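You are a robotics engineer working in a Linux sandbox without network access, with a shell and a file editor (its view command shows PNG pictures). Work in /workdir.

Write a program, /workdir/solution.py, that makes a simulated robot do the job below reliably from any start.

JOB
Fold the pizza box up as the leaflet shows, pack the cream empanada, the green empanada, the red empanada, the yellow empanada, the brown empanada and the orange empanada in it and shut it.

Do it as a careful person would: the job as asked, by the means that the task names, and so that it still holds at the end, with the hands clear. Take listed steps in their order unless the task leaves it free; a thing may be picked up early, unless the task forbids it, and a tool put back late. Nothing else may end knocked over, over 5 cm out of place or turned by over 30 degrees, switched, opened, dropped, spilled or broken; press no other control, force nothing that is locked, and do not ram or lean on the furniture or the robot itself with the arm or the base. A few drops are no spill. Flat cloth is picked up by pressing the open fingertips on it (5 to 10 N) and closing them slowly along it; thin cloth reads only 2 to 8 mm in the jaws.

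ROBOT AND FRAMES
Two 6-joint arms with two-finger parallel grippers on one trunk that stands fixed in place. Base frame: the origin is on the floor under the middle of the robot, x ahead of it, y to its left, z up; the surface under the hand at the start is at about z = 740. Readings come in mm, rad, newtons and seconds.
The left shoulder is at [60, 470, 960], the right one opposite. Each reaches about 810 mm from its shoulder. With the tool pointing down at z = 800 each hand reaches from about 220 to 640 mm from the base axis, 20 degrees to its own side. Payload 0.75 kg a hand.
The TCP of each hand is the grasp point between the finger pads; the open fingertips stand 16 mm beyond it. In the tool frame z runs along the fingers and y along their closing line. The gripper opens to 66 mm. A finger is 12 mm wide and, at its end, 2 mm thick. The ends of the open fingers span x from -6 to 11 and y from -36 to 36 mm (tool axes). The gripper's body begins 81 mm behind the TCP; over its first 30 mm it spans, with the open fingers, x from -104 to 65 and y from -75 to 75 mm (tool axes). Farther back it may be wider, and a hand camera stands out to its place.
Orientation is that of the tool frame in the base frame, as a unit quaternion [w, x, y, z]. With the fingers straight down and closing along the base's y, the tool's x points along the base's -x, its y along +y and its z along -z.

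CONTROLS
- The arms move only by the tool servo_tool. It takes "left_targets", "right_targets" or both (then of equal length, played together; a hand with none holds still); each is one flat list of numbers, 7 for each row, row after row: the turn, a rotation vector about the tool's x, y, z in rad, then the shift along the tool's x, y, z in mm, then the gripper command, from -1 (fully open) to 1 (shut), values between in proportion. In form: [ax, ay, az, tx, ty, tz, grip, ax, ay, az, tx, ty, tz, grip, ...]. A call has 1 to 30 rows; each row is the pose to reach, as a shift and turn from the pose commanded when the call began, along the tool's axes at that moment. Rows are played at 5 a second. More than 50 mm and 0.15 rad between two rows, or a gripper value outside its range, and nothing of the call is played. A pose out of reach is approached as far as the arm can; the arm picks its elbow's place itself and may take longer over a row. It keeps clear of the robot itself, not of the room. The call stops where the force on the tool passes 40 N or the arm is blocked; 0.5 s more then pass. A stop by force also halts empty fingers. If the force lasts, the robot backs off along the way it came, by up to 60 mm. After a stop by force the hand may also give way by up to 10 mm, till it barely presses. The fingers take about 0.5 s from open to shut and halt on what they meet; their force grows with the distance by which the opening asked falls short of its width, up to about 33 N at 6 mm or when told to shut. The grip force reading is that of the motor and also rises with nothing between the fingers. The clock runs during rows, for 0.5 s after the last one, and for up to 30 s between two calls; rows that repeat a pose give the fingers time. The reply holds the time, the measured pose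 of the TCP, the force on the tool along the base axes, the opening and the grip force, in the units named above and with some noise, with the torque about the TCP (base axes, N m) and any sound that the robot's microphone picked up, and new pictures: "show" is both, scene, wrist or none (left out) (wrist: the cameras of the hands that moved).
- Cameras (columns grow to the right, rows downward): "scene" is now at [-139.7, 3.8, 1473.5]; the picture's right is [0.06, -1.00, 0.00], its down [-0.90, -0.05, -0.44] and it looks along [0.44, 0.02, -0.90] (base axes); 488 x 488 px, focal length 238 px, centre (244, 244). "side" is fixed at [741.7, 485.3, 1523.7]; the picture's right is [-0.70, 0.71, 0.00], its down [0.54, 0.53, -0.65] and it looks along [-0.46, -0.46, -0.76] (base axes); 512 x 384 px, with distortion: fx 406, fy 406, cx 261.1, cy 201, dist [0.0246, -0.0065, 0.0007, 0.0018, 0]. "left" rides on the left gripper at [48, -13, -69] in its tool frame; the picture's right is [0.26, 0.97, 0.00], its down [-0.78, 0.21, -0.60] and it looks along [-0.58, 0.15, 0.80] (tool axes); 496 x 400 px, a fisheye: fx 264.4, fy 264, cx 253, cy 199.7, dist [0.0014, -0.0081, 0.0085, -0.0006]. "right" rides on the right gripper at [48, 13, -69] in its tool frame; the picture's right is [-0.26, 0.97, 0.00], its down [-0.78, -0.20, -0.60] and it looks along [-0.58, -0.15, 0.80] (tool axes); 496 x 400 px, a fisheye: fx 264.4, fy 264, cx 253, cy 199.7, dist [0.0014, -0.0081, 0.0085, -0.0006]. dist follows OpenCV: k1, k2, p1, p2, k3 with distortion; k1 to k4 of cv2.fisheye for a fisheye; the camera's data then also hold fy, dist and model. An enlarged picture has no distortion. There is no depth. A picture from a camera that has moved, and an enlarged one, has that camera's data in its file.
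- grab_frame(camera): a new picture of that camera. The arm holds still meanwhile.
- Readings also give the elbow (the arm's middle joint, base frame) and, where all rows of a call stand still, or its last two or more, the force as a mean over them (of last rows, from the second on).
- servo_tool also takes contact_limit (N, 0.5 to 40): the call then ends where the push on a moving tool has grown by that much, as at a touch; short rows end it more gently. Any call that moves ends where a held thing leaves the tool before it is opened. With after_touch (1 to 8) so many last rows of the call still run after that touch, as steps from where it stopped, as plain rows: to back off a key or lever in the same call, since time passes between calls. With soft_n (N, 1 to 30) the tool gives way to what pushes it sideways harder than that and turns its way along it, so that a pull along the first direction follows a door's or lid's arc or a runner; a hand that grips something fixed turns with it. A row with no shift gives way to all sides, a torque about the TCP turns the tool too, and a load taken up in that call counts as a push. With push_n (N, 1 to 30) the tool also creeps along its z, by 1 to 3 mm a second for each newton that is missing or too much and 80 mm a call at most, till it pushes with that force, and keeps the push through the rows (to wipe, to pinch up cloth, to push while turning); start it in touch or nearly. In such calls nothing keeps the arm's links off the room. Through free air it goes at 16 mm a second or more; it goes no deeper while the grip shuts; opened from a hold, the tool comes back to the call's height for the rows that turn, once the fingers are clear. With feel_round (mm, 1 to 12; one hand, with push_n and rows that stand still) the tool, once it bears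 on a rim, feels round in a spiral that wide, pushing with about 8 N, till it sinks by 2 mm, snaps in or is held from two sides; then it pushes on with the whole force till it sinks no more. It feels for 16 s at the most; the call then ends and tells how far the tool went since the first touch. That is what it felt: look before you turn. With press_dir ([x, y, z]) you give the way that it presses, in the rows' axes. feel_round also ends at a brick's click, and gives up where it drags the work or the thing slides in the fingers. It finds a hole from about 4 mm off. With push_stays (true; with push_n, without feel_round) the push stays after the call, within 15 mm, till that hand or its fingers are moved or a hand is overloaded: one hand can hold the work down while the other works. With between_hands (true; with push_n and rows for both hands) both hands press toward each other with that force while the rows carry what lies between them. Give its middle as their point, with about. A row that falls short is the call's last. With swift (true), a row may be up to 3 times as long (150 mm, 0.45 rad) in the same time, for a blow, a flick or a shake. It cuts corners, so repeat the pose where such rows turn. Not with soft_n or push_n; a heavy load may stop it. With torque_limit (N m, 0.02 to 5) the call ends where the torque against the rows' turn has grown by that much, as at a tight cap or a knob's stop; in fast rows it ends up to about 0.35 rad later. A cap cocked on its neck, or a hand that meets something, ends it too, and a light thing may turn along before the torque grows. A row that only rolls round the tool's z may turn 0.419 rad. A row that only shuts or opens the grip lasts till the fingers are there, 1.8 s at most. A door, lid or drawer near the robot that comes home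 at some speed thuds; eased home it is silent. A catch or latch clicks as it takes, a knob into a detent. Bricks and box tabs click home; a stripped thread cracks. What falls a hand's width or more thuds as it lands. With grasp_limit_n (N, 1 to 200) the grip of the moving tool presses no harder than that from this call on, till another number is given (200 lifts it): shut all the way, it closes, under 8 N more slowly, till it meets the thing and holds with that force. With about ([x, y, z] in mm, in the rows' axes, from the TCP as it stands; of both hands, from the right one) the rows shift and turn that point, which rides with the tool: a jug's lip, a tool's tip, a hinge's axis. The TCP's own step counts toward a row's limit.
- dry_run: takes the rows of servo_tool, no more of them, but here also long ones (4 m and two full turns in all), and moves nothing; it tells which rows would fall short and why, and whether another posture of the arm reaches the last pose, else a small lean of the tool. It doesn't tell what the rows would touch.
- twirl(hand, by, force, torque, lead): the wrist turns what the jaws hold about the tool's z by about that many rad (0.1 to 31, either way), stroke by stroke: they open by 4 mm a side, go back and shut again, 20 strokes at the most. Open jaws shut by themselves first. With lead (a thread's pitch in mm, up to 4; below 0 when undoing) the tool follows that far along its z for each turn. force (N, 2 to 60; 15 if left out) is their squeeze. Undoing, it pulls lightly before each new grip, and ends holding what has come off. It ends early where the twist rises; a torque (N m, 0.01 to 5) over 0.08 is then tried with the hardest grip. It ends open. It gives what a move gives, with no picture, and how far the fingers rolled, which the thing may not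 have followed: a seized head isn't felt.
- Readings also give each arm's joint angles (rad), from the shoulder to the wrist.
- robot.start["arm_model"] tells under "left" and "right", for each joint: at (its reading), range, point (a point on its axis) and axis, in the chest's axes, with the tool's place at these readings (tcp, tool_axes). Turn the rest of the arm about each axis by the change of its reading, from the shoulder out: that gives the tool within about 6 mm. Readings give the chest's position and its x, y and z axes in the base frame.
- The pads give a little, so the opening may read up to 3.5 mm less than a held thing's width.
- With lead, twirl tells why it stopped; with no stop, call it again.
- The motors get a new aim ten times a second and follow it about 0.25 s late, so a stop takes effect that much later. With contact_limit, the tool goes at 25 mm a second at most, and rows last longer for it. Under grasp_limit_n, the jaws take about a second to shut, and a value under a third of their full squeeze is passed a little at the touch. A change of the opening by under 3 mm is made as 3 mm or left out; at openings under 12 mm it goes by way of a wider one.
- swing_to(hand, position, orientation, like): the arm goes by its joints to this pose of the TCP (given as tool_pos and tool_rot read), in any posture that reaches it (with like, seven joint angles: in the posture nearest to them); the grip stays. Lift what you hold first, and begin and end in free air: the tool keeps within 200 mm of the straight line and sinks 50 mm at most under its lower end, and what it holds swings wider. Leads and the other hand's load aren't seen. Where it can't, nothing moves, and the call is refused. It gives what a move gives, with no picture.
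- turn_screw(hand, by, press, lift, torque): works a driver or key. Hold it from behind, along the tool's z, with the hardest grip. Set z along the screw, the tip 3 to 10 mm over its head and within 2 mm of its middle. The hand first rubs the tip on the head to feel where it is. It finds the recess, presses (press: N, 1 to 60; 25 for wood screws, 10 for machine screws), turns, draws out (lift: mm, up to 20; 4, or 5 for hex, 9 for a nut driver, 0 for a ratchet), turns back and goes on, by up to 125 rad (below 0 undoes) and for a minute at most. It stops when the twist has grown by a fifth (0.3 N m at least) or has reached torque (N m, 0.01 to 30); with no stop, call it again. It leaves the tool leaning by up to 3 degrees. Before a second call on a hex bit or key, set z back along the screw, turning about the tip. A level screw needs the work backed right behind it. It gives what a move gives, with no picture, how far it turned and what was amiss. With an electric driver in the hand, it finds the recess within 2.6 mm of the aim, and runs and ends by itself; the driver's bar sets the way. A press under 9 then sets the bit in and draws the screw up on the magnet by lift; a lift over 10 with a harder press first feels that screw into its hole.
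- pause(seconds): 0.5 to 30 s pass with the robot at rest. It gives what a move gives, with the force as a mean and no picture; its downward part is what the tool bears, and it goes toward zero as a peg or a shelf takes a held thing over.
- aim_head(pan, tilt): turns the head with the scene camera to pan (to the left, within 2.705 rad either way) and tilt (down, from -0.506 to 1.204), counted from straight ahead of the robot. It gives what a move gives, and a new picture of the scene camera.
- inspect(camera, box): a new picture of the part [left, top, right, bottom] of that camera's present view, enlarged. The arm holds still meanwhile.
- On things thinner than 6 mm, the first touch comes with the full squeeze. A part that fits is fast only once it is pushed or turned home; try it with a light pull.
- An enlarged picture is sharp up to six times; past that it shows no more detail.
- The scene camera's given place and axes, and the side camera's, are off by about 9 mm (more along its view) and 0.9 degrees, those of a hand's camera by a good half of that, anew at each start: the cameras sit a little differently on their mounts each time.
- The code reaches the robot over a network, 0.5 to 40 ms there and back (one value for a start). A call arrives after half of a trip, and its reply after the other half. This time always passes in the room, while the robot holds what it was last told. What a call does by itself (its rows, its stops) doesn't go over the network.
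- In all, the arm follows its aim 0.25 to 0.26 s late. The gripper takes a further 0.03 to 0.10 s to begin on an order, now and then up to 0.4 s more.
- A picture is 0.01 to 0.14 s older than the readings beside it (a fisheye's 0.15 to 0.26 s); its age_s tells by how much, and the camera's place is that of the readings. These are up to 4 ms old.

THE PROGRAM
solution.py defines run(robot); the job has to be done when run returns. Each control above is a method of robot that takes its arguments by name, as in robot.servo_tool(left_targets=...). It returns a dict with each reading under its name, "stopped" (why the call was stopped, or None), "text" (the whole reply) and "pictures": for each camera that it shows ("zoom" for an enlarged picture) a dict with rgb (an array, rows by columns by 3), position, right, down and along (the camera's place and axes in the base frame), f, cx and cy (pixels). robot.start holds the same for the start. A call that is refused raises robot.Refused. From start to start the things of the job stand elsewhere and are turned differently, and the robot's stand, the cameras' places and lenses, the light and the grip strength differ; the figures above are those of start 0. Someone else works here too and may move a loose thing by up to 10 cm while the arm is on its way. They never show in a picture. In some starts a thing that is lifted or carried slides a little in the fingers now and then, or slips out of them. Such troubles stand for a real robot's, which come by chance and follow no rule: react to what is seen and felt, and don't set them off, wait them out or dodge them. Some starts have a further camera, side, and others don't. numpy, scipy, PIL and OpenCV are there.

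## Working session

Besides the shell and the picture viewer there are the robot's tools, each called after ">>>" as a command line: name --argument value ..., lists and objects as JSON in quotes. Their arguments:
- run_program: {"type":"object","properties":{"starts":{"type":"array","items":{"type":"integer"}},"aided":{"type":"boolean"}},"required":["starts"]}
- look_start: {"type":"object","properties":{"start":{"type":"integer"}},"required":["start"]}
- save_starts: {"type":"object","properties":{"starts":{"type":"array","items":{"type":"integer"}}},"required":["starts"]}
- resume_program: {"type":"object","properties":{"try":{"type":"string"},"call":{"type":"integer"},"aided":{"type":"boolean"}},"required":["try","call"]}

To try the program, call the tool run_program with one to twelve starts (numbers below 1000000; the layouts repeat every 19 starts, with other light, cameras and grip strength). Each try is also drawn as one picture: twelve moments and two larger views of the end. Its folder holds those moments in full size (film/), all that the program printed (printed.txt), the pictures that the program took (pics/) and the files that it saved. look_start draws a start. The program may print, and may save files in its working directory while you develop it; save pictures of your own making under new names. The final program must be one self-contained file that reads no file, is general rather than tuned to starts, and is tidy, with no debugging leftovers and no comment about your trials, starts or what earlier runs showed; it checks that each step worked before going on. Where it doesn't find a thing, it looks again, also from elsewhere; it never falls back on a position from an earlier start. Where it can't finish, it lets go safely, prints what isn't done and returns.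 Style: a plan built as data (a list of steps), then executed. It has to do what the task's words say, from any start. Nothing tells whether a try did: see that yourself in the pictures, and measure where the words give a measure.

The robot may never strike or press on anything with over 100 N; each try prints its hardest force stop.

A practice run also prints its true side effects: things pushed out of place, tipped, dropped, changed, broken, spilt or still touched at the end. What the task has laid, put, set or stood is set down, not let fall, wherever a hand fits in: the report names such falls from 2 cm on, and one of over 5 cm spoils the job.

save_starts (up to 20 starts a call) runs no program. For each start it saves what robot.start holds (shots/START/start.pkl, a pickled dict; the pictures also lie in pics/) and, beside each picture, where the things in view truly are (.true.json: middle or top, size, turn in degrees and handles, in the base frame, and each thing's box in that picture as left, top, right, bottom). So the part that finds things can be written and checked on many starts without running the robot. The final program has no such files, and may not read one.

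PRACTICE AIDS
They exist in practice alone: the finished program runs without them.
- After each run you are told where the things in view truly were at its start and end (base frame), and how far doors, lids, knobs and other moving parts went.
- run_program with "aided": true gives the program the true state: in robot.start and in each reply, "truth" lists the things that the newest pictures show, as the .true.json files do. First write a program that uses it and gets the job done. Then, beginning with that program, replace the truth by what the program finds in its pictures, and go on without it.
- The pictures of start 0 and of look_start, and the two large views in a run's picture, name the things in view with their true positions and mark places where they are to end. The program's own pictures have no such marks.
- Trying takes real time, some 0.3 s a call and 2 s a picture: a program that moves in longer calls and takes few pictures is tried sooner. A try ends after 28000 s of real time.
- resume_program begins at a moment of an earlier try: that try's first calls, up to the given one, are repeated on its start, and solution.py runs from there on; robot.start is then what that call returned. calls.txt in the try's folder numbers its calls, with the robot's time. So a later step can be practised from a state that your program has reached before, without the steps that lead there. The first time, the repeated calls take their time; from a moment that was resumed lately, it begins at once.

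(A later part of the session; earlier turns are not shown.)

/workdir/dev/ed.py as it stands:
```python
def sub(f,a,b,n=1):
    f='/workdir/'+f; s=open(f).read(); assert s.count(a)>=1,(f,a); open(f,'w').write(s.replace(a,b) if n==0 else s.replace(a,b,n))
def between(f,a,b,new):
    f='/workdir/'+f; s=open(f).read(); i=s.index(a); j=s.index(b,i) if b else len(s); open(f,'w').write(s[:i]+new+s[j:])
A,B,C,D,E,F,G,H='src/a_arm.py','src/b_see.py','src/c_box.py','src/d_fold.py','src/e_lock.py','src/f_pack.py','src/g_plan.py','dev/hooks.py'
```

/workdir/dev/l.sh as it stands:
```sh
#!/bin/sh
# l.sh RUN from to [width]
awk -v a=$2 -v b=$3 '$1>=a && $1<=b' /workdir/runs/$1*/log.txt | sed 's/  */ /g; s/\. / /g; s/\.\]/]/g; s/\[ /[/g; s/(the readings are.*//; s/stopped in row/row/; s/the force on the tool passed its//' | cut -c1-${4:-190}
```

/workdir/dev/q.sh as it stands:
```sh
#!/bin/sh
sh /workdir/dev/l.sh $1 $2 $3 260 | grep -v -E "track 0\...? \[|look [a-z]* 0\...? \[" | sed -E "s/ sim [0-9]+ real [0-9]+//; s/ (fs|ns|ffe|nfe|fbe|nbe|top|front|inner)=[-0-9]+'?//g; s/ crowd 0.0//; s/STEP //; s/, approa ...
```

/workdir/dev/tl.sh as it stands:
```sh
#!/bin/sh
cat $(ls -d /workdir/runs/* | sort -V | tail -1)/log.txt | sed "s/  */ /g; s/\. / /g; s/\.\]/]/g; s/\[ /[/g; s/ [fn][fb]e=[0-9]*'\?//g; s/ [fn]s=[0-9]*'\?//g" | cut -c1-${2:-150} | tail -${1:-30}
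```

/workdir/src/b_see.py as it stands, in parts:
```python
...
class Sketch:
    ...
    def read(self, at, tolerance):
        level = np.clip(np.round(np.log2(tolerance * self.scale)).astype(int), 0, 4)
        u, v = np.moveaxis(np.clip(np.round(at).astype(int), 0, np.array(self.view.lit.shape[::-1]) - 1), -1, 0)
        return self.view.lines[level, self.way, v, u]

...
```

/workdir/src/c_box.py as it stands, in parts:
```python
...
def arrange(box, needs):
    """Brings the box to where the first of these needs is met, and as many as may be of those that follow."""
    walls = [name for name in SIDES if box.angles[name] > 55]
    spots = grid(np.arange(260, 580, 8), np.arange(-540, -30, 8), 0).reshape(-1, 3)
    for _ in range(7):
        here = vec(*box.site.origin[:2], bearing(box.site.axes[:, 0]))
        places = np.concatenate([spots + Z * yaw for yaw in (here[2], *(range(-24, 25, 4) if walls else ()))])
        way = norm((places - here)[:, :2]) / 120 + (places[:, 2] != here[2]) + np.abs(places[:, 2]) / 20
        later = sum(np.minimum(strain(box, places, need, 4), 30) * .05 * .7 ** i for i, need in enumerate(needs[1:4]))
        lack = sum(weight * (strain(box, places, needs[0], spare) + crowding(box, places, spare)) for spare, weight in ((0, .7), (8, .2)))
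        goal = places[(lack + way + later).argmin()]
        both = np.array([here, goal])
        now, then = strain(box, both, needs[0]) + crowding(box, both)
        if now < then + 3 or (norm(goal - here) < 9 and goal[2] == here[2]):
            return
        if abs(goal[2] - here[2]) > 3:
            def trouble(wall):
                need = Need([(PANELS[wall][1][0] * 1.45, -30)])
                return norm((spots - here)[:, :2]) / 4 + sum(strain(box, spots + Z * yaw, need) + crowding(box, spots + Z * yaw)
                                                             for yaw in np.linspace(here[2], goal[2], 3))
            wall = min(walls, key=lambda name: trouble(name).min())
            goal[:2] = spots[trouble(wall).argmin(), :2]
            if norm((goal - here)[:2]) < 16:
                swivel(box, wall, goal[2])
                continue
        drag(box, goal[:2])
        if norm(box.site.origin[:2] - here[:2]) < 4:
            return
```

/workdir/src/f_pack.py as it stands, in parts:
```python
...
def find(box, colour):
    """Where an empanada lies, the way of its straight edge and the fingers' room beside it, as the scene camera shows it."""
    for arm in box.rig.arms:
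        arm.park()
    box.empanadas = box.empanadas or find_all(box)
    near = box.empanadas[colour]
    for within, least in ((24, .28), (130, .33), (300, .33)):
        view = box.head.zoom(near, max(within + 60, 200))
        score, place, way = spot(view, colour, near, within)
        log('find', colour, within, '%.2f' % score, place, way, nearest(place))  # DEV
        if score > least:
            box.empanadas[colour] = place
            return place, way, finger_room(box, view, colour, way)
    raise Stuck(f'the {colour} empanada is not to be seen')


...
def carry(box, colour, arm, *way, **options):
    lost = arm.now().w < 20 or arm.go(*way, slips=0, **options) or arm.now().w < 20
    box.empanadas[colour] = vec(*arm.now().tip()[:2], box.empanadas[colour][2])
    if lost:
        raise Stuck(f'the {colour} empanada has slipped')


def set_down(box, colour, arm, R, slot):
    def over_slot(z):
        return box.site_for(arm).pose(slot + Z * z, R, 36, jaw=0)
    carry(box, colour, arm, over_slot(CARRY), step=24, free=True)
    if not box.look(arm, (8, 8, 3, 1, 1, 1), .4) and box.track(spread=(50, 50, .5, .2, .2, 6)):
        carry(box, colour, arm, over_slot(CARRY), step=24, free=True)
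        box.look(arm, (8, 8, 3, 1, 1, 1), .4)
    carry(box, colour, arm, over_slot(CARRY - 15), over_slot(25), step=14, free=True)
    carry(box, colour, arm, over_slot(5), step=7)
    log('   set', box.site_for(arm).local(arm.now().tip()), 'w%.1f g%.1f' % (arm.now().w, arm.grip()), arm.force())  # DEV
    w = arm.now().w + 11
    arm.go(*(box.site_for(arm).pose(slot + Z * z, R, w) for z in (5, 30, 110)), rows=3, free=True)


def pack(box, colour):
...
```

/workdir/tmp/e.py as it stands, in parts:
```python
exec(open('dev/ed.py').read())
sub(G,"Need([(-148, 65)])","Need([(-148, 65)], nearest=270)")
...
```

```bash
cd /workdir; sh dev/tl.sh 34
```

```text
823 find cream 24 0.80 [520 290 750] 200 true-[-2 6 4] yaw 202 tilt 0
824 track 0.67 [361 -30] 0 err [-0.8 -1.1] -1.0
829 near cream left 0.75 [510 296 750] 200 true-[8 0 4] yaw 202 tilt 0 lean 30 [51 -49 0]
835 grasp [512 294.6 749.5] w34.4 g3.5
836 inhand [509.9 296.9 746.9] w34.4 g3.5 [-9.7 -5.4 -3.5] z 755 yaw 21/114 tilt 2
838 inhand [508.7 298.2 814.7] w34.2 g3.4 [-7.6 -3.9 -2.6] z 821 yaw 22/113 tilt 5
840 inhand [486 204.2 815.9] w34.2 g2.9 [-6.4 -2.1 -0.7] z 820 yaw 174/86 tilt 5
842 inhand [459 109.5 811.2] w34.2 g3.0 [-3.5 -1.2 0.1] z 813 yaw 147/59 tilt 5
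844 inhand [445.7 54.3 812.1] w34.2 g2.9 [-1.1 -3.5 0.9] z 812 yaw 129/42 tilt 5
845 ! stopped in row 4 (left hand): the held thing left the tool; the commanded pose is now the measured one
845 TROUBLE the cream empanada has slipped
846 STEP pack the cream empanada 1 sim 1266 real 1636 [362 -29 1 t0] fw=90 nw=93 flap=52 front=89 top=86 inner=93 back=16 lid=-3
850 track 0.67 [361 -30] 0 err [-0.7 -1.1] -1.0
851 find cream 24 0.40 [406.6 -20.4 750 ] 285 true-[-10.6 4.4 4 ] yaw 115 tilt 161
852 track 0.67 [361 -30] 0 err [-0.8 -1.1] -0.9
857 near cream right 0.29 [394.6 -18.4 750 ] 295 true-[1.4 2.4 4 ] yaw 115 tilt 161 lean 0 [51 -49 0]
864 grasp [392.9 -16.7 742.3] w31.9 g3.0
865 inhand [391.3 -12.6 742.2] w31.9 g3.0 [-4.3 1.1 -11.8] z 754 yaw 115/27 tilt 161
867 inhand [390.6 -13 811.5] w31.9 g2.9 [-3.9 1 -11.5] z 823 yaw 115/27 tilt 161
869 inhand [392.9 -28.7 810.3] w31.9 g2.8 [-3.6 0.1 -11.6] z 822 yaw 155/67 tilt 161
871 inhand [397.9 -46.4 812.6] w31.9 g3.1 [-1.1 -1 -11.4] z 824 yaw 15/107 tilt 160
873 inhand [401.5 -55.8 813.8] w31.9 g3.0 [-0.5 -0.7 -11.2] z 825 yaw 39/131 tilt 160
875 inhand [405.1 -66 812.7] w31.9 g3.5 [0.3 0.7 -11.3] z 824 yaw 63/155 tilt 160
877 inhand [410.4 -74.2 812.3] w31.9 g2.8 [1.5 2.4 -11.8] z 824 yaw 95/7 tilt 160
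879 look right 0.60 [1.4 -0.5 -1.1] [-0.9 -2.2 7.7]
880 inhand [410.3 -74.2 812.3] w31.9 g3.0 [1.5 2.3 -11.8] z 824 yaw 95/7 tilt 160
882 inhand [414.7 -79.4 770.1] w31.9 g3.4 [0.4 2.3 -11 ] z 781 yaw 95/8 tilt 162
883 inhand [414.7 -79.4 770.1] w31.9 g3.4 [0.4 2.3 -11 ] z 781 yaw 95/8 tilt 162
885 inhand [414.1 -82.4 746.2] w31.9 g2.7 [0.6 1.8 -11.9] z 758 yaw 95/7 tilt 162
885 set [51.5 -51.9 4.2] w31.9 g2.7 [-0.8 -0.9 0.9]
890 find cream 24 0.51 [420.1 -88.4 750 ] 95 true-[-9.1 5.4 4 ] yaw 270 tilt 161
891 track 0.68 [363 -29] -0 err [0.5 -1.4] -1.0
891 STEP the end now sim 1320 real 1721 [362 -28 1 t0] fw=90 nw=93 flap=52 front=89 top=86 inner=93 back=16 lid=-3
892 END sim 1320 real 1722 [362 -28 1 t0] fw=90' nw=93 flap=52 front=89 top=86 inner=93 back=16' lid=-3'
```

```bash
cd /workdir && python3 - <<'E'
exec(open('dev/ed.py').read())
sub(F,"((24, .28), (130, .33), (300, .33))","((24, .28), (130, .35), (300, .36))")
sub(F,"""    if lost:
""","""    if lost:
        box.fallen.add(colour)
""")
sub(F,"""for z in (5, 30, 110)), rows=3, free=True)
""","""for z in (5, 30, 110)), rows=3, free=True)
    box.fallen.discard(colour)
""")
sub(F,"""[:2]) < 16:
            return""","""[:2]) < 16 and colour not in box.fallen:
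            return""")
E
cat src/c_box.py
```

```text
# ---------------------------------------------------------------- the box as it is known

FRONT, MIDDLE, BACK = vec(0, 106.6, 0), vec(0, -90, 0), vec(0, -106.6, -CARD / 2)
SIDES = 'far side', 'near side'


class Head:
    """The scene camera, kept on the work."""

    def __init__(self, rig):
        self.rig, self.Q, self.shift = rig, np.eye(3), np.zeros(3)
        rig.call('aim_head', pan=-.3, tilt=.9)
        self.whole()

    def whole(self):
        self.picture = self.rig.call('grab_frame', camera='scene')['pictures']['scene']
        return View(self.picture, self.shift, self.Q)

    def zoom(self, place, radius):
        view = View(self.picture, self.shift, self.Q)
        half = radius * self.picture['f'] / ((place - view.p) @ view.R[:, 2])
        at = np.clip(view.pixels(place), half, len(view.rgb) - half)
        reply = self.rig.call('inspect', camera='scene', box=[int(v) for v in (*at - half, *at + half)])
        return View(reply['pictures']['zoom'], self.shift, self.Q)

    def correct(self, sketch, site):
        """Puts the camera's place right, given where the blank that it saw truly lies."""
        Q = site.axes @ sketch.B.T
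        self.Q, self.shift = Q @ self.Q, Q @ (self.shift - sketch.c) + site.origin


class Box:
    """Where the blank lies and how its creases stand. doubts holds the range of each crease that has to be measured anew."""

    def __init__(self, rig):
        self.rig, self.head, self.table = rig, Head(rig), None
        self.site, self.angles, self.doubts = Site(vec(400, -280, TABLE + CARD)), dict.fromkeys(PANELS, 0), {}
        self.empanadas, self.vacant, self.sheet_places = {}, [], []

    def site_for(self, arm):
        return Site(self.site.origin + arm.error[:3], self.site.axes, expr(arm.error[3:]))

    def fit(self, view, c, B, pivot, spread, count, **guess):
        """Fits the model to a picture, leaving out the panels whose angle is neither known nor guessed."""
        angles = {**self.angles, **guess}
        unknown = [name for name, (low, high) in self.doubts.items() if high - low > 24 and name not in guess]
        loose = {name: 2.5 for name, angle in angles.items() if angle > 5 and name not in unknown}
        return fit_blank(view, c, B, angles, pivot, spread, loose, unknown, count)

    def track(self, at=MIDDLE, radius=340, spread=(14, 14, .5, .2, .2, 3.5)):
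        """Follows the box with the scene camera; returns the sketch that fits, if one does."""
        place = self.site.world(at)
        known = self.head.zoom(place, radius), self.site.origin, self.site.axes
        sketch = self.fit(*known, place, spread, 2400)
        if sketch.match() < .48 and self.doubts:
            sketch = self.fit(*known, place, spread, 2400, **self.best_angles(Sketch(*known, self.angles)))
        if sketch.match() < .48:
            return None
        self.site = Site(vec(*sketch.c[:2], TABLE + CARD), rz(bearing(sketch.B[:, 0])))
        return sketch

    def search(self):
        """Takes the hands out of the way and looks for the box all over the table."""
        for arm in self.rig.arms:
            arm.park()
        place = self.site.world(MIDDLE)
        sketch = self.table and self.track()
        for radius, turned in ((520, 60), (420, 60), (640, 120)):
            if not sketch:
                view = self.head.zoom(place, radius)
                best = max((self.fit(view, place - rz(yaw) @ MIDDLE, rz(yaw), place, (90, 130, .1, .05, .05, 5), 6000)
                            for yaw in range(-turned, turned + 1, 12)), key=lambda fit: (fit.c[0] > PLATFORM_X, fit.merit()))
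                self.site = Site(best.c, best.B)
                sketch = self.track() if self.table else self.track(spread=(8, 8, 12, .7, .7, 2))
        if not sketch:
            raise Stuck('the box is not to be seen')
        self.measure(sketch, keep_doubts=True)
        return sketch

    def look(self, arm, spread=(5, 5, 3, 1.3, 1.3, 1), least=.42):
        """Learns from this hand's camera how far its reading is off; returns the sketch that fits, if one does."""
        view, tip, (error, doubt) = arm.view(), arm.now().tip(), arm.likely_error()
        tilt, spread = expr(error[3:]), np.hypot(spread, np.r_[doubt[:3], np.degrees(doubt[3:])])
        sketch = self.fit(view, tip + tilt @ (self.site.origin + error[:3] - tip), tilt @ self.site.axes, tip, spread, int(200 * spread.max()))
        if sketch.match() < least:
            return None
        arm.note_error(np.r_[tip - self.site.world((tip - sketch.c) @ sketch.B), logr(sketch.B @ self.site.axes.T)])
        return sketch

    def best_angles(self, *sketches):
        """The angles of the doubtful creases that fit these pictures best, found crease by crease with a few rivals kept."""
        rivals, names = [(0, {})], [name for name in PANELS if name in self.doubts]
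        for i, name in enumerate(names):
            tried, peaks = np.arange(self.doubts[name][0], self.doubts[name][1] + 1, 2), []
            for _, found in rivals:
                merits = vec(*(sum(Sketch(k.view, k.c, k.B, {**k.angles, **found, name: angle}, names[i + 1:]).merit() for k in sketches)
                               for angle in tried))
                for angle, merit in zip(tried, merits):
                    near = np.abs(tried - angle) < 7
                    if merit == merits[near].max():
                        peaks.append((merit, {**found, name: np.average(tried[near], weights=np.exp(merits[near] - merit))}))
            rivals = [peak for peak in sorted(peaks, key=first)[-3:] if peak[0] > max(map(first, peaks)) - 6]
        return rivals[-1][1]

    def measure(self, *sketches, keep_doubts=False):
        self.angles.update(self.best_angles(*sketches))
        self.doubts = self.doubts if keep_doubts else {}
        self.rig.overhead = TABLE + max(150, self.outline()[:, 2].max() + 75)

    def glance(self, at, radius):
        """Measures the doubtful creases with the scene camera alone, while the hands stay at their work."""
        sketch = self.track(at, radius)
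        if not sketch:
            raise Stuck('the box is not where it was')
        self.measure(sketch, keep_doubts=True)
        return self.angles

    def doubt(self, name, down, up):
        self.doubts[name] = (self.angles[name] - down, self.angles[name] + up)

    def outline(self):
        return folded_pieces(panel_frames(self.angles))[0][::4]

    def sight(self, arm, at, R, posture=None, high=170):
        """Finds the box from above a place on it, with the tool turned as it will work there; returns that hand's site."""
        for back, higher in ((50, 0), (60, 10), (100, 40)):
            place = vec(*at, high + higher) + R[:, 0] * (1, 1, 0) * back
            arm.travel(self.site_for(arm).pose(place, R, OPEN), posture)
            far = self.track(vec(0, np.clip(at[1], -240, 30), 0), 240)
            near = self.look(arm, (8, 8, 4, 1.5, 1.5, 1.5), .42 if far else .54)
            if near:
                self.measure(*filter(None, (far, near)))
                return self.site_for(arm)
            if not far:
                break
        raise Stuck('the box is not where it was')


def survey(box):
    """Finds the flat blank, sets the scene camera right by it and by the right hand's view of it, and maps the table."""
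    arm, sketch = box.rig.right, box.search()
    box.rig.left.find_mount()
    ray = sketch.c - sketch.view.p
    box.site.origin = sketch.c + ray * (TABLE + CARD - sketch.c[2]) / ray[2]
    box.head.correct(sketch, box.site)
    box.sight(arm, MIDDLE[:2], DOWN)
    shift = arm.error[:3] * (1, 1, 0)
    box.site.origin, box.head.shift = box.site.origin + shift, box.head.shift + shift
    arm.causes[6:9] -= shift
    arm.park()
    box.table = Table(box.head.whole(), box.site.origin)


# ---------------------------------------------------------------- sliding the box to where a step has room and reach

# Places on the blank: to which the right hand must get, where the left one works, into which the work shoves the card,
# and under which there must be table. stretch is what each mm of the left arm's stretching counts, and nearest is how
# close to its shoulder the right hand can work.
Need = collections.namedtuple('Need', 'right left clear firm stretch nearest', defaults=[(), (), (), .08, 240])


def placed(places, points):
    """Where these points of the blank lie for each of its places (x, y, turn)."""
    (x, y, yaw), (u, v) = places.T[..., None], np.array(points, float).T[:2]
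    return np.stack([x + u * cosd(yaw) - v * sind(yaw), y + u * sind(yaw) + v * cosd(yaw)], -1)


def strain(box, places, need, spare=0):
    """How badly each place suits the hands, in mm of room or reach that are lacking."""
    tips = placed(places, need.right)
    reach = norm(tips - box.rig.right.points[0][:2])
    lacks = [16 - box.table.room(tips, True), 226 - tips[..., 0], reach - 565, need.nearest - reach]
    lacks += [-box.table.room(placed(places, need.clear), True)] if need.clear else []
    lacks += [4 - box.table.room(placed(places, need.firm))] if need.firm else []
    total = sum(np.maximum(lack.max(1) + spare, 0) for lack in lacks)
    if need.left:
        tips = placed(places, need.left)
        reach = norm(placed(places, need.left + vec(0, 160)) - box.rig.left.points[0][:2]).max(1)
        lacks = [spare - box.table.room(tips, True).min(1), (reach - 500) * need.stretch, (reach - 545) / 6, np.abs(places[:, 2]) - 12 + spare / 2,
                 PLATFORM_X + spare - placed(places, need.left + vec(-78, 120))[..., 0].min(1)]
        total += np.maximum(lacks, 0).sum(0)
    return total


def crowding(box, places, spare=0):
    """How far, in each place, the box would run into other things or the robot's platform, or hang over the table's edge."""
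    outline = box.outline()
    rim = placed(places, outline)
    lacks = [3 - box.table.room(rim, True), (PLATFORM_X + 5 - rim[..., 0]) - 999 * (outline[:, 2] < 15),
             50 - box.table.room(placed(places, [(0, 0), (0, -200)]))]
    return sum(np.maximum(lack.max(1) + spare, 0) for lack in lacks)


def detour(box, to):
    """The place by way of which the box gets to another one with the least scraping."""
    here, yaw = box.site.origin[:2], bearing(box.site.axes[:, 0])

    def scraping(via):
        places = np.c_[np.r_[np.linspace(here, via, 10), np.linspace(via, to, 10)], [yaw] * 20]
        return norm(np.diff(places, axis=0)) @ (1 + (crowding(box, places[1:], 16) / 10) ** 2)
    return min((here + to) / 2 + grid(*[np.linspace(-.7, .7, 9)] * 2, 0)[..., :2].reshape(-1, 2) * norm(to - here), key=scraping)


def drag(box, to, press=14):
    """Presses on the card and slides it, unturned, till its origin is at this place."""
    arm = box.rig.right
    shoulder = arm.points[0][:2]

    def awkward(at):
        ends = box.site.world(at)[:2] + [(0, 0), to - box.site.origin[:2]]
        return np.abs(norm(ends - shoulder) - 390).max() + 3 * max(290 - ends[:, 0].min(), 0)
    start = min((vec(u, v, 0) for u in (0, -35, 35) for v in (-50, 0, 30)), key=awkward)
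    site = box.sight(arm, start[:2], DOWN)
    middle, end = (start + box.site.local(vec(*at, TABLE + CARD)) for at in (detour(box, to), to))
    arm.go(site.pose(start + Z * 20, DOWN, 10), free=True)
    down = Z * site.local(arm.touch(site.pose(start + Z * 8, DOWN, 10)).tip())[2]
    arm.go(*(site.pose(at + down, DOWN, 10, force=(unit(b - a + Z / 99) * .36 - Z) * press) for a, b in ((start, middle), (middle, end)) for at in (a, b)),
           site.pose(end + down, DOWN, 10), site.pose(end + Z * 20, DOWN, 10), step=12)
    arm.go(site.pose(end + Z * 150, DOWN, 10), free=True)
    box.site = box.site.sub(end - start)
    if not box.track():
        box.search()


class Handle:
    """The right hand pinches a standing side wall, to turn the whole box about an axis as far as the end angle."""

    def __init__(self, box, walls, pivot, axis, end):
        self.box, self.arm, self.site, self.pivot, self.axis, choices = box, box.rig.right, box.site, pivot, axis, []
        for self.wall, self.roll in itertools.product(walls, (90, -90)):
            poses = [self.pose(20, CARD, by) for by in np.linspace(0, end, 7)]
            ease, posture = self.arm.ease(poses)
            choices.append((ease - (not poses[0].clears_platform()), self.wall, self.roll, posture))
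        _, self.wall, self.roll, posture = max(choices, key=first)
        _, (x, _), way, _ = PANELS[self.wall]
        self.site = box.sight(self.arm, (x - 20 * cosd(way), -30), rz(way + self.roll) @ DOWN, posture)

    def pose(self, up, w, by=0, push=0):
        (_, (x, _), way, _), angle, Q = PANELS[self.wall], self.box.angles[self.wall], turn(self.axis, by)
        at = vec(x, -30, 0) + rz(way) @ ry(-angle) @ X * up
        return self.site.pose(self.pivot + Q @ (at - self.pivot), Q @ rz(way) @ ry(87 - angle) @ rz(self.roll) @ DOWN, w,
                              force=Q @ Y * push, jaw=0 if w == CARD else w)

    def take(self):
        self.arm.go(self.pose(70, 36), self.pose(22, 30), free=True)
        self.arm.go(self.pose(22, CARD), rows=4)

    def swing(self, start, end, push=0):
        self.arm.go(*(self.pose(22, CARD, by, push) for by in np.linspace(start, end, 7)), turn_step=3)

    def let_go(self, by):
        self.arm.go(*(self.pose(up, 30, by) for up in (22, 70)), rows=3, free=True)
        self.arm.go(Pose(self.box.site.world((0, 0, 170)), self.arm.goal.R, OPEN), free=True)


def swivel(box, wall, yaw):
    by = yaw - bearing(box.site.axes[:, 0])
    handle = Handle(box, [wall], 0 * Z, Z, by)
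    handle.take()
    handle.swing(0, by)
    handle.let_go(by)
    box.site = box.site.sub((0, 0, 0), by)
    if not box.track():
        box.search()


def arrange(box, needs):
    """Brings the box to where the first of these needs is met, and as many as may be of those that follow."""
    walls = [name for name in SIDES if box.angles[name] > 55]
    spots = grid(np.arange(260, 580, 8), np.arange(-540, -30, 8), 0).reshape(-1, 3)
    for _ in range(7):
        here = vec(*box.site.origin[:2], bearing(box.site.axes[:, 0]))
        places = np.concatenate([spots + Z * yaw for yaw in (here[2], *(range(-24, 25, 4) if walls else ()))])
        way = norm((places - here)[:, :2]) / 120 + (places[:, 2] != here[2]) + np.abs(places[:, 2]) / 20
        later = sum(np.minimum(strain(box, places, need, 4), 30) * .05 * .7 ** i for i, need in enumerate(needs[1:4]))
        lack = sum(weight * (strain(box, places, needs[0], spare) + crowding(box, places, spare)) for spare, weight in ((0, .7), (8, .2)))
        goal = places[(lack + way + later).argmin()]
        both = np.array([here, goal])
        now, then = strain(box, both, needs[0]) + crowding(box, both)
        if now < then + 3 or (norm(goal - here) < 9 and goal[2] == here[2]):
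            return
        if abs(goal[2] - here[2]) > 3:
            def trouble(wall):
                need = Need([(PANELS[wall][1][0] * 1.45, -30)])
                return norm((spots - here)[:, :2]) / 4 + sum(strain(box, spots + Z * yaw, need) + crowding(box, spots + Z * yaw)
                                                             for yaw in np.linspace(here[2], goal[2], 3))
            wall = min(walls, key=lambda name: trouble(name).min())
            goal[:2] = spots[trouble(wall).argmin(), :2]
            if norm((goal - here)[:2]) < 16:
                swivel(box, wall, goal[2])
                continue
        drag(box, goal[:2])
        if norm(box.site.origin[:2] - here[:2]) < 4:
            return
```

```bash
cd /workdir && sh dev/q.sh 155_start127 1246 1345 150; echo; sh dev/q.sh 155_start131 1160 1260 150 | tail -12
```

```text
1246 shut the lid [329 -177 6] fw=95 nw=93 flap=58 back=13 lid=5
1259 > back_up l [-8 3 29] w0 g25 F[-2 4 2] [329 -181 6] back=13' lid=5' flap=58' fw=95' nw=93' 
1261 > bring_over r [-2 -435 19] w0 g23 F[3 -3 -4] [329 -182 6] back=13 lid=5 flap=58 fw=95 nw=93' 
1264 > bring_over r [5 -157 107] w45 g0 F[-3 -1 3] [330 -182 6] back=90 lid=45 flap=58' fw=95 nw=93' 
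1266 > bring_over r [2 -177 67] w58 g0 F[0 -3 4] [329 -182 6] back=91 lid=45' flap=58 fw=95' nw=93' 
1267 measure back 90/91 lid 68/? flap 57/58
1269 > tuck l [-11 17 99] w0 g24 F[-3 4 0] [329 -182 6] back=91 lid=65 flap=58 fw=95' nw=93' 
1271 > tuck l [-9 -20 64] w0 g24 F[-3 7 2] [329 -182 6] back=90 lid=65' flap=98 fw=95' nw=93' 
1272 measure back 90/90 lid 68/? flap 96/98
1274 > tuck l [-11 -18 47] w0 g24 F[1 1 3] [329 -182 6] back=89 lid=65' flap=92 fw=95' nw=93' 
1276 > bear r [3 -172 63] w59 g3 F[3 -0 15] [329 -182 6] back=86 lid=65' flap=96 fw=95' nw=93' 
1278 > bear r [3 -172 62] w60 g4 F[1 -2 20] [329 -182 6] back=86 lid=65' flap=96 fw=95' nw=93' 
1279 measure back 92/86 lid 74/? flap 96/96
1281 > bear r [3 -168 62] w60 g5 F[-3 -6 30] [329 -182 6] back=86 lid=65' flap=96 fw=95' nw=93' 
1282 measure back 92/86 lid 74/? flap 95/96
1284 > bear r [4 -166 62] w61 g7 F[-1 -5 34] [329 -182 6] back=86 lid=65' flap=96 fw=95' nw=93' 
1285 measure back 90/86 lid 76/? flap 110/96 BAD
1286 ! row 7 (right hand):  limit at 43 N 
1287 > tuck l [-12 -6 48] w0 g25 F[-2 7 1] [329 -182 6] back=86 lid=65' flap=87 fw=95' nw=93' STOP
1288 measure back 92/86 lid 72/? flap 84/87
1290 > hold_at r [4 -167 63] w59 g4 F[5 4 10] [329 -182 6] back=86 lid=65' flap=87 fw=95' nw=93' 
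1291 measure back 92/86 lid 72/? flap 86/87
1293 > hold_at r [2 -170 62] w59 g2 F[5 3 5] [329 -182 6] back=86 lid=65' flap=87 fw=95' nw=93' 
1294 measure back 91/86 lid 72/? flap 86/87
1296 > hold_at r [0 -172 62] w58 g2 F[4 1 3] [329 -182 6] back=86 lid=65' flap=87 fw=95' nw=93' 
1297 measure back 91/86 lid 74/? flap 88/87
1299 > hold_at r [-3 -174 62] w58 g0 F[5 0 0] [329 -182 6] back=86 lid=65' flap=87 fw=95' nw=93' 
1300 measure back 92/86 lid 72/? flap 86/87
1302 > tuck l [-8 12 57] w0 g24 F[-2 5 0] [310 -123 -5] back=58 lid=50 flap=87' fw=95' nw=93' 
1304 > tuck l [-10 -20 59] w0 g24 F[1 -0 -3] [310 -123 -5] back=58 lid=50 flap=87' fw=95' nw=93' 
1305 track 0.15 WEAK [328 -189] 5 err [17.9 -66.1] 10.1
1305 TROUBLE the box is not where it was
1307 > withdraw r [-3 -209 134] w64 g0 F[-0 0 -3] [310 -123 -5] back=51 lid=46 flap=87' fw=94 nw=93' 
1309 > withdraw l [-13 27 120] w14 g0 F[2 -4 -2] [310 -123 -5] back=51 lid=46 flap=87' fw=94 nw=93' 
1309 shut the lid 1 [310 -123 -5] fw=94 nw=93 flap=87 back=58 lid=46
1316 track 0.28 WEAK [328 -189] 5 err [17.9 -66.1] 10.1
1318 measure back 44/51 lid 54/46 BAD flap 60/60
1325 measure back 45/? lid 54/? flap 51/?
1333 > back_up l [-11 1 30] w0 g24 F[-2 4 3] [310 -125 -5] back=50' lid=46' flap=60 fw=94' nw=93' 
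1335 > bring_over r [-0 -259 52] w0 g24 F[-2 -0 2] [310 -125 -5] back=50 lid=46 flap=60' fw=94' nw=93' 
1337 > bring_over r [3 -204 61] w0 g24 F[-1 -1 -1] [310 -125 -5] back=88 lid=53 flap=60' fw=94' nw=93' 
1339 > bring_over r [-1 -172 68] w58 g0 F[-0 -0 2] [310 -125 -5] back=89 lid=53' flap=60 fw=94' nw=93' 
1340 measure back 85/89 lid 75/? flap 55/60
1342 > tuck l [-9 16 90] w0 g24 F[-1 3 1] [310 -125 -5] back=89 lid=69 flap=60 fw=94' nw=93' 
1344 > tuck l [-9 -17 62] w0 g24 F[-3 5 1] [310 -125 -5] back=87 lid=71 flap=92 fw=94' nw=93' 
1345 measure back 83/87 lid 78/71 BAD flap 88/92

1184 measure back 89/90 lid 92/? flap 86/91
1186 > press_home l [-11 -28 92] w0 g26 F[-3 3 1] [328 -70 3] back=90 lid=90 flap=91 fw=39' nw=90' 
1188 > press_home l [-10 -30 48] w0 g26 F[-1 2 16] [328 -70 3] back=90 lid=90' flap=90 fw=39' nw=90' 
1190 > press_home l [-10 -30 54] w0 g26 F[0 1 -2] [328 -70 3] back=90 lid=90' flap=91 fw=39' nw=90' 
1192 > leave r [-1 -203 100] w58 g0 F[2 2 -2] [328 -70 3] back=90 lid=90 flap=90 fw=39' nw=90' 
1194 > leave r [1 -302 202] w58 g0 F[-0 0 -2] [328 -70 3] back=90 lid=90 flap=90 fw=39' nw=90 
1196 > leave l [-30 78 172] w0 g26 F[3 -2 -0] [328 -70 3] back=90 lid=90' flap=90 fw=39' nw=90' 
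1197 measure back 90/90 lid 90/? flap 107/90 BAD
1198 slide the sheet back [328 -70 3] fw=39 nw=90 flap=90 back=90 lid=90
1203 sheet [457.7 139.3 750 ] [array([526.3, 74.2, 750 ]), array([453., 123., 750])] [470.0, 143.0, 744.0] -126.0
1216 sheet [525.1 80.7 750 ] [array([526.3, 74.2, 750 ]), array([453., 123., 750])] [538.0, 83.0, 744.0] -125.0
1217 END [327 -72 3] fw=-19' nw=90' flap=90' back=90' lid=90'
```

```bash
cd /workdir && sh dev/l.sh 155_start131 1117 1184 260 | grep -v "track\|look" | sed -E "s/ (front|inner|top)=[0-9]+'?//g" | cut -c1-170; grep -h END runs/15[25]*/log.txt | sed -E "s/ (front|inner|top|ffe|nfe)=[0-9]+'?//g; s/sim.*real [0-9]+//"; python3 dev/m.py 155_start131 3 480 1116 1137 1141 1184 1197 1217
```

```text
1117 STEP shut the lid sim 1687 real 2813 [332 -71 4 t0] fs=89 ns=91 fw=39 nw=90 flap=58 back=17 lid=-3 ffe=90 nfe=90 fbe=84 nbe=95
1130 > back_up l [-12 3 31] w0 g26 F[-2 2 2] [332 -71 4 t0] back=17' lid=-3' flap=58' fw=39' nw=90' 
1132 > bring_over r [-2 -437 17] w0 g23 F[1 -0 1] [332 -71 4 t0] back=17 lid=-3 flap=58 fw=39 nw=90' 
1135 > bring_over r [4 -156 112] w46 g1 F[-4 -3 2] [329 -62 3 t0] back=90 lid=38 flap=58' fw=39' nw=90' 
1137 > bring_over r [2 -176 72] w58 g0 F[-0 -3 4] [329 -62 3 t0] back=91 lid=53 flap=58' fw=39' nw=90' 
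1138 measure back 91/91 lid 52/53 flap 51/?
1140 > hold_at r [8 -182 66] w59 g3 F[-2 -1 10] [329 -62 3 t0] back=91 lid=63 flap=58' fw=39' nw=90' 
1141 measure back 90/91 lid 64/63 flap 55/?
1143 > hold_at r [8 -181 62] w59 g3 F[-1 1 9] [329 -62 3 t0] back=91 lid=63' flap=58 fw=39' nw=90' 
1144 measure back 91/91 lid 71/? flap 56/58
1146 > tuck l [-10 22 85] w0 g26 F[-2 4 1] [329 -62 3 t0] back=90 lid=72 flap=58 fw=39' nw=90' 
1148 > tuck l [-9 -18 60] w0 g26 F[-3 6 1] [329 -62 3 t0] back=90 lid=72' flap=104 fw=39' nw=90' 
1149 measure back 90/90 lid 74/? flap 100/104
1151 > tuck l [-10 -19 46] w0 g26 F[1 1 2] [328 -64 3 t0] back=90 lid=72' flap=103 fw=39' nw=90' 
1153 > bear r [7 -185 57] w59 g4 F[4 4 8] [328 -64 3 t0] back=90 lid=72' flap=101 fw=39' nw=90' 
1155 > bear r [6 -186 57] w60 g5 F[5 5 12] [328 -64 3 t0] back=90 lid=72' flap=101 fw=39' nw=90' 
1156 measure back 91/90 lid 78/? flap 79/101 BAD
1158 > tuck l [-11 38 61] w0 g26 F[3 -3 -2] [327 -65 3 t0] back=88 lid=72' flap=60 fw=39' nw=90' 
1159 measure back 91/88 lid 83/? flap 56/60
1161 > hold_at r [1 -186 54] w58 g1 F[4 3 3] [327 -65 3 t0] back=88 lid=72' flap=60 fw=39' nw=90' 
1162 measure back 89/88 lid 84/? flap 57/60
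1164 > hold_at r [-1 -191 59] w58 g0 F[2 1 -1] [327 -65 3 t0] back=88 lid=72' flap=60 fw=39' nw=90' 
1165 measure back 89/88 lid 74/? flap 58/60
1167 > hold_at r [-2 -191 61] w58 g0 F[3 2 -1] [327 -65 3 t0] back=88 lid=72' flap=60 fw=39' nw=90' 
1168 measure back 88/88 lid 70/? flap 58/60
1170 > tuck l [-8 18 98] w0 g26 F[-2 3 -1] [327 -65 3 t0] back=88 lid=70 flap=60 fw=39' nw=90' 
1172 > tuck l [-10 -20 62] w0 g26 F[-2 4 2] [328 -67 3 t0] back=87 lid=70' flap=97 fw=39' nw=90' 
1173 measure back 88/87 lid 72/? flap 93/97
1175 > tuck l [-10 -20 47] w0 g26 F[-3 4 2] [328 -70 3 t0] back=87 lid=70' flap=97 fw=39' nw=90' 
1177 > bear r [-0 -184 59] w59 g3 F[-8 -10 24] [328 -70 3 t0] back=91 lid=70' flap=101 fw=39' nw=90' 
1178 measure back 90/91 lid 76/? flap 98/101
1180 > bear r [-1 -181 55] w59 g3 F[-4 -10 26] [328 -70 3 t0] back=91 lid=70' flap=107 fw=39' nw=90' 
1181 measure back 92/91 lid 80/? flap 107/107
1183 > tuck l [-11 37 60] w0 g26 F[3 -3 -1] [328 -70 3 t0] back=90 lid=70' flap=90 fw=39' nw=90' 
1184 measure back 89/90 lid 92/? flap 86/91
1171 END  [322 -155 7 t0] fs=90 ns=90 fw=94 nw=93 flap=85' back=88 lid=94 fbe=90 nbe=90
1213 END  [336 -237 0 t0] fs=92 ns=89' fw=92 nw=103 flap=58 back=17 lid=3 fbe=86 nbe=93
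1162 END  [367 -44 1 t0] fs=90 ns=91 fw=92 nw=88 flap=85 back=88 lid=94 fbe=89 nbe=90
1210 END  [335 -128 4 t0] fs=90 ns=90 fw=93 nw=92 flap=85' back=88 lid=94 fbe=89 nbe=89
1389 END  [331 -196 4 t0] fs=90 ns=90 fw=92 nw=92 flap=85' back=88 lid=94 fbe=89 nbe=89
1323 END  [333 -214 7 t0] fs=90 ns=91 fw=89 nw=102 flap=85' back=88 lid=94 fbe=89 nbe=90
988 END  [331 -77 5 t0] fs=89' ns=89' fw=94 nw=92 flap=58 back=17 lid=-2 fbe=88' nbe=94'
1149 END  [368 -41 -1 t0] fs=91 ns=92 fw=94 nw=91 flap=85 back=88 lid=94 fbe=90 nbe=90
1011 END  [350 -65 2 t0] fs=90 ns=90 fw=93 nw=88 flap=85' back=88 lid=94 fbe=89 nbe=89
1162 END  [341 -139 3 t0] fs=90 ns=90 fw=102 nw=88 flap=85' back=88 lid=94 fbe=89 nbe=89
974 END  [377 -47 8 t0] fs=89 ns=91' fw=103' nw=89 flap=53 back=16 lid=-3 fbe=88' nbe=91'
1037 END  [363 -53 4 t0] fs=90 ns=90 fw=94 nw=89 flap=85 back=88 lid=94 fbe=89 nbe=89
1087 END  [332 -82 5 t0] fs=90 ns=90 fw=92 nw=102 flap=85' back=88 lid=94 fbe=89 nbe=89
1145 END  [328 -120 10 t0] fs=90 ns=90 fw=94 nw=90 flap=85' back=88 lid=94 fbe=89 nbe=89
1129 END  [337 -86 5 t0] fs=90 ns=90 fw=93 nw=88 flap=85' back=88 lid=94 fbe=89 nbe=89
1167 END  [319 -148 8 t0] fs=90 ns=90 fw=92 nw=102 flap=85' back=88 lid=94 fbe=90 nbe=90
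725 END  [379 -283 14 t0] fs=83 ns=84 fbe=68 nbe=73
1128 END  [338 -139 6 t0] fs=90 ns=90 fw=89 nw=92 flap=85' back=88 lid=94 fbe=89 nbe=89
1282 END  [328 -199 6 t0] fs=90 ns=90 fw=94 nw=92 flap=85' back=88 lid=94 fbe=90 nbe=90
854 END  [362 -29 1 t0] fs=90' ns=89' fw=90' nw=93 flap=52 back=16' lid=-3' fbe=92' nbe=91'
1308 END  [333 -242 0 t0] fs=90 ns=90 fw=96 nw=88 flap=85' back=88 lid=94 fbe=89 nbe=90
1379 END  [303 -136 -6 t0] fs=90 ns=90 fw=94 nw=92 flap=85' back=88 lid=94 fbe=89 nbe=90
950 END  [378 -314 11 t0] fs=84 ns=86 fbe=70 nbe=76
1217 END  [327 -72 3 t0] fs=89' ns=91' fw=-19' nw=90' flap=90' back=90' lid=90' fbe=92' nbe=96'
/workdir/runs/155_start131 6
```

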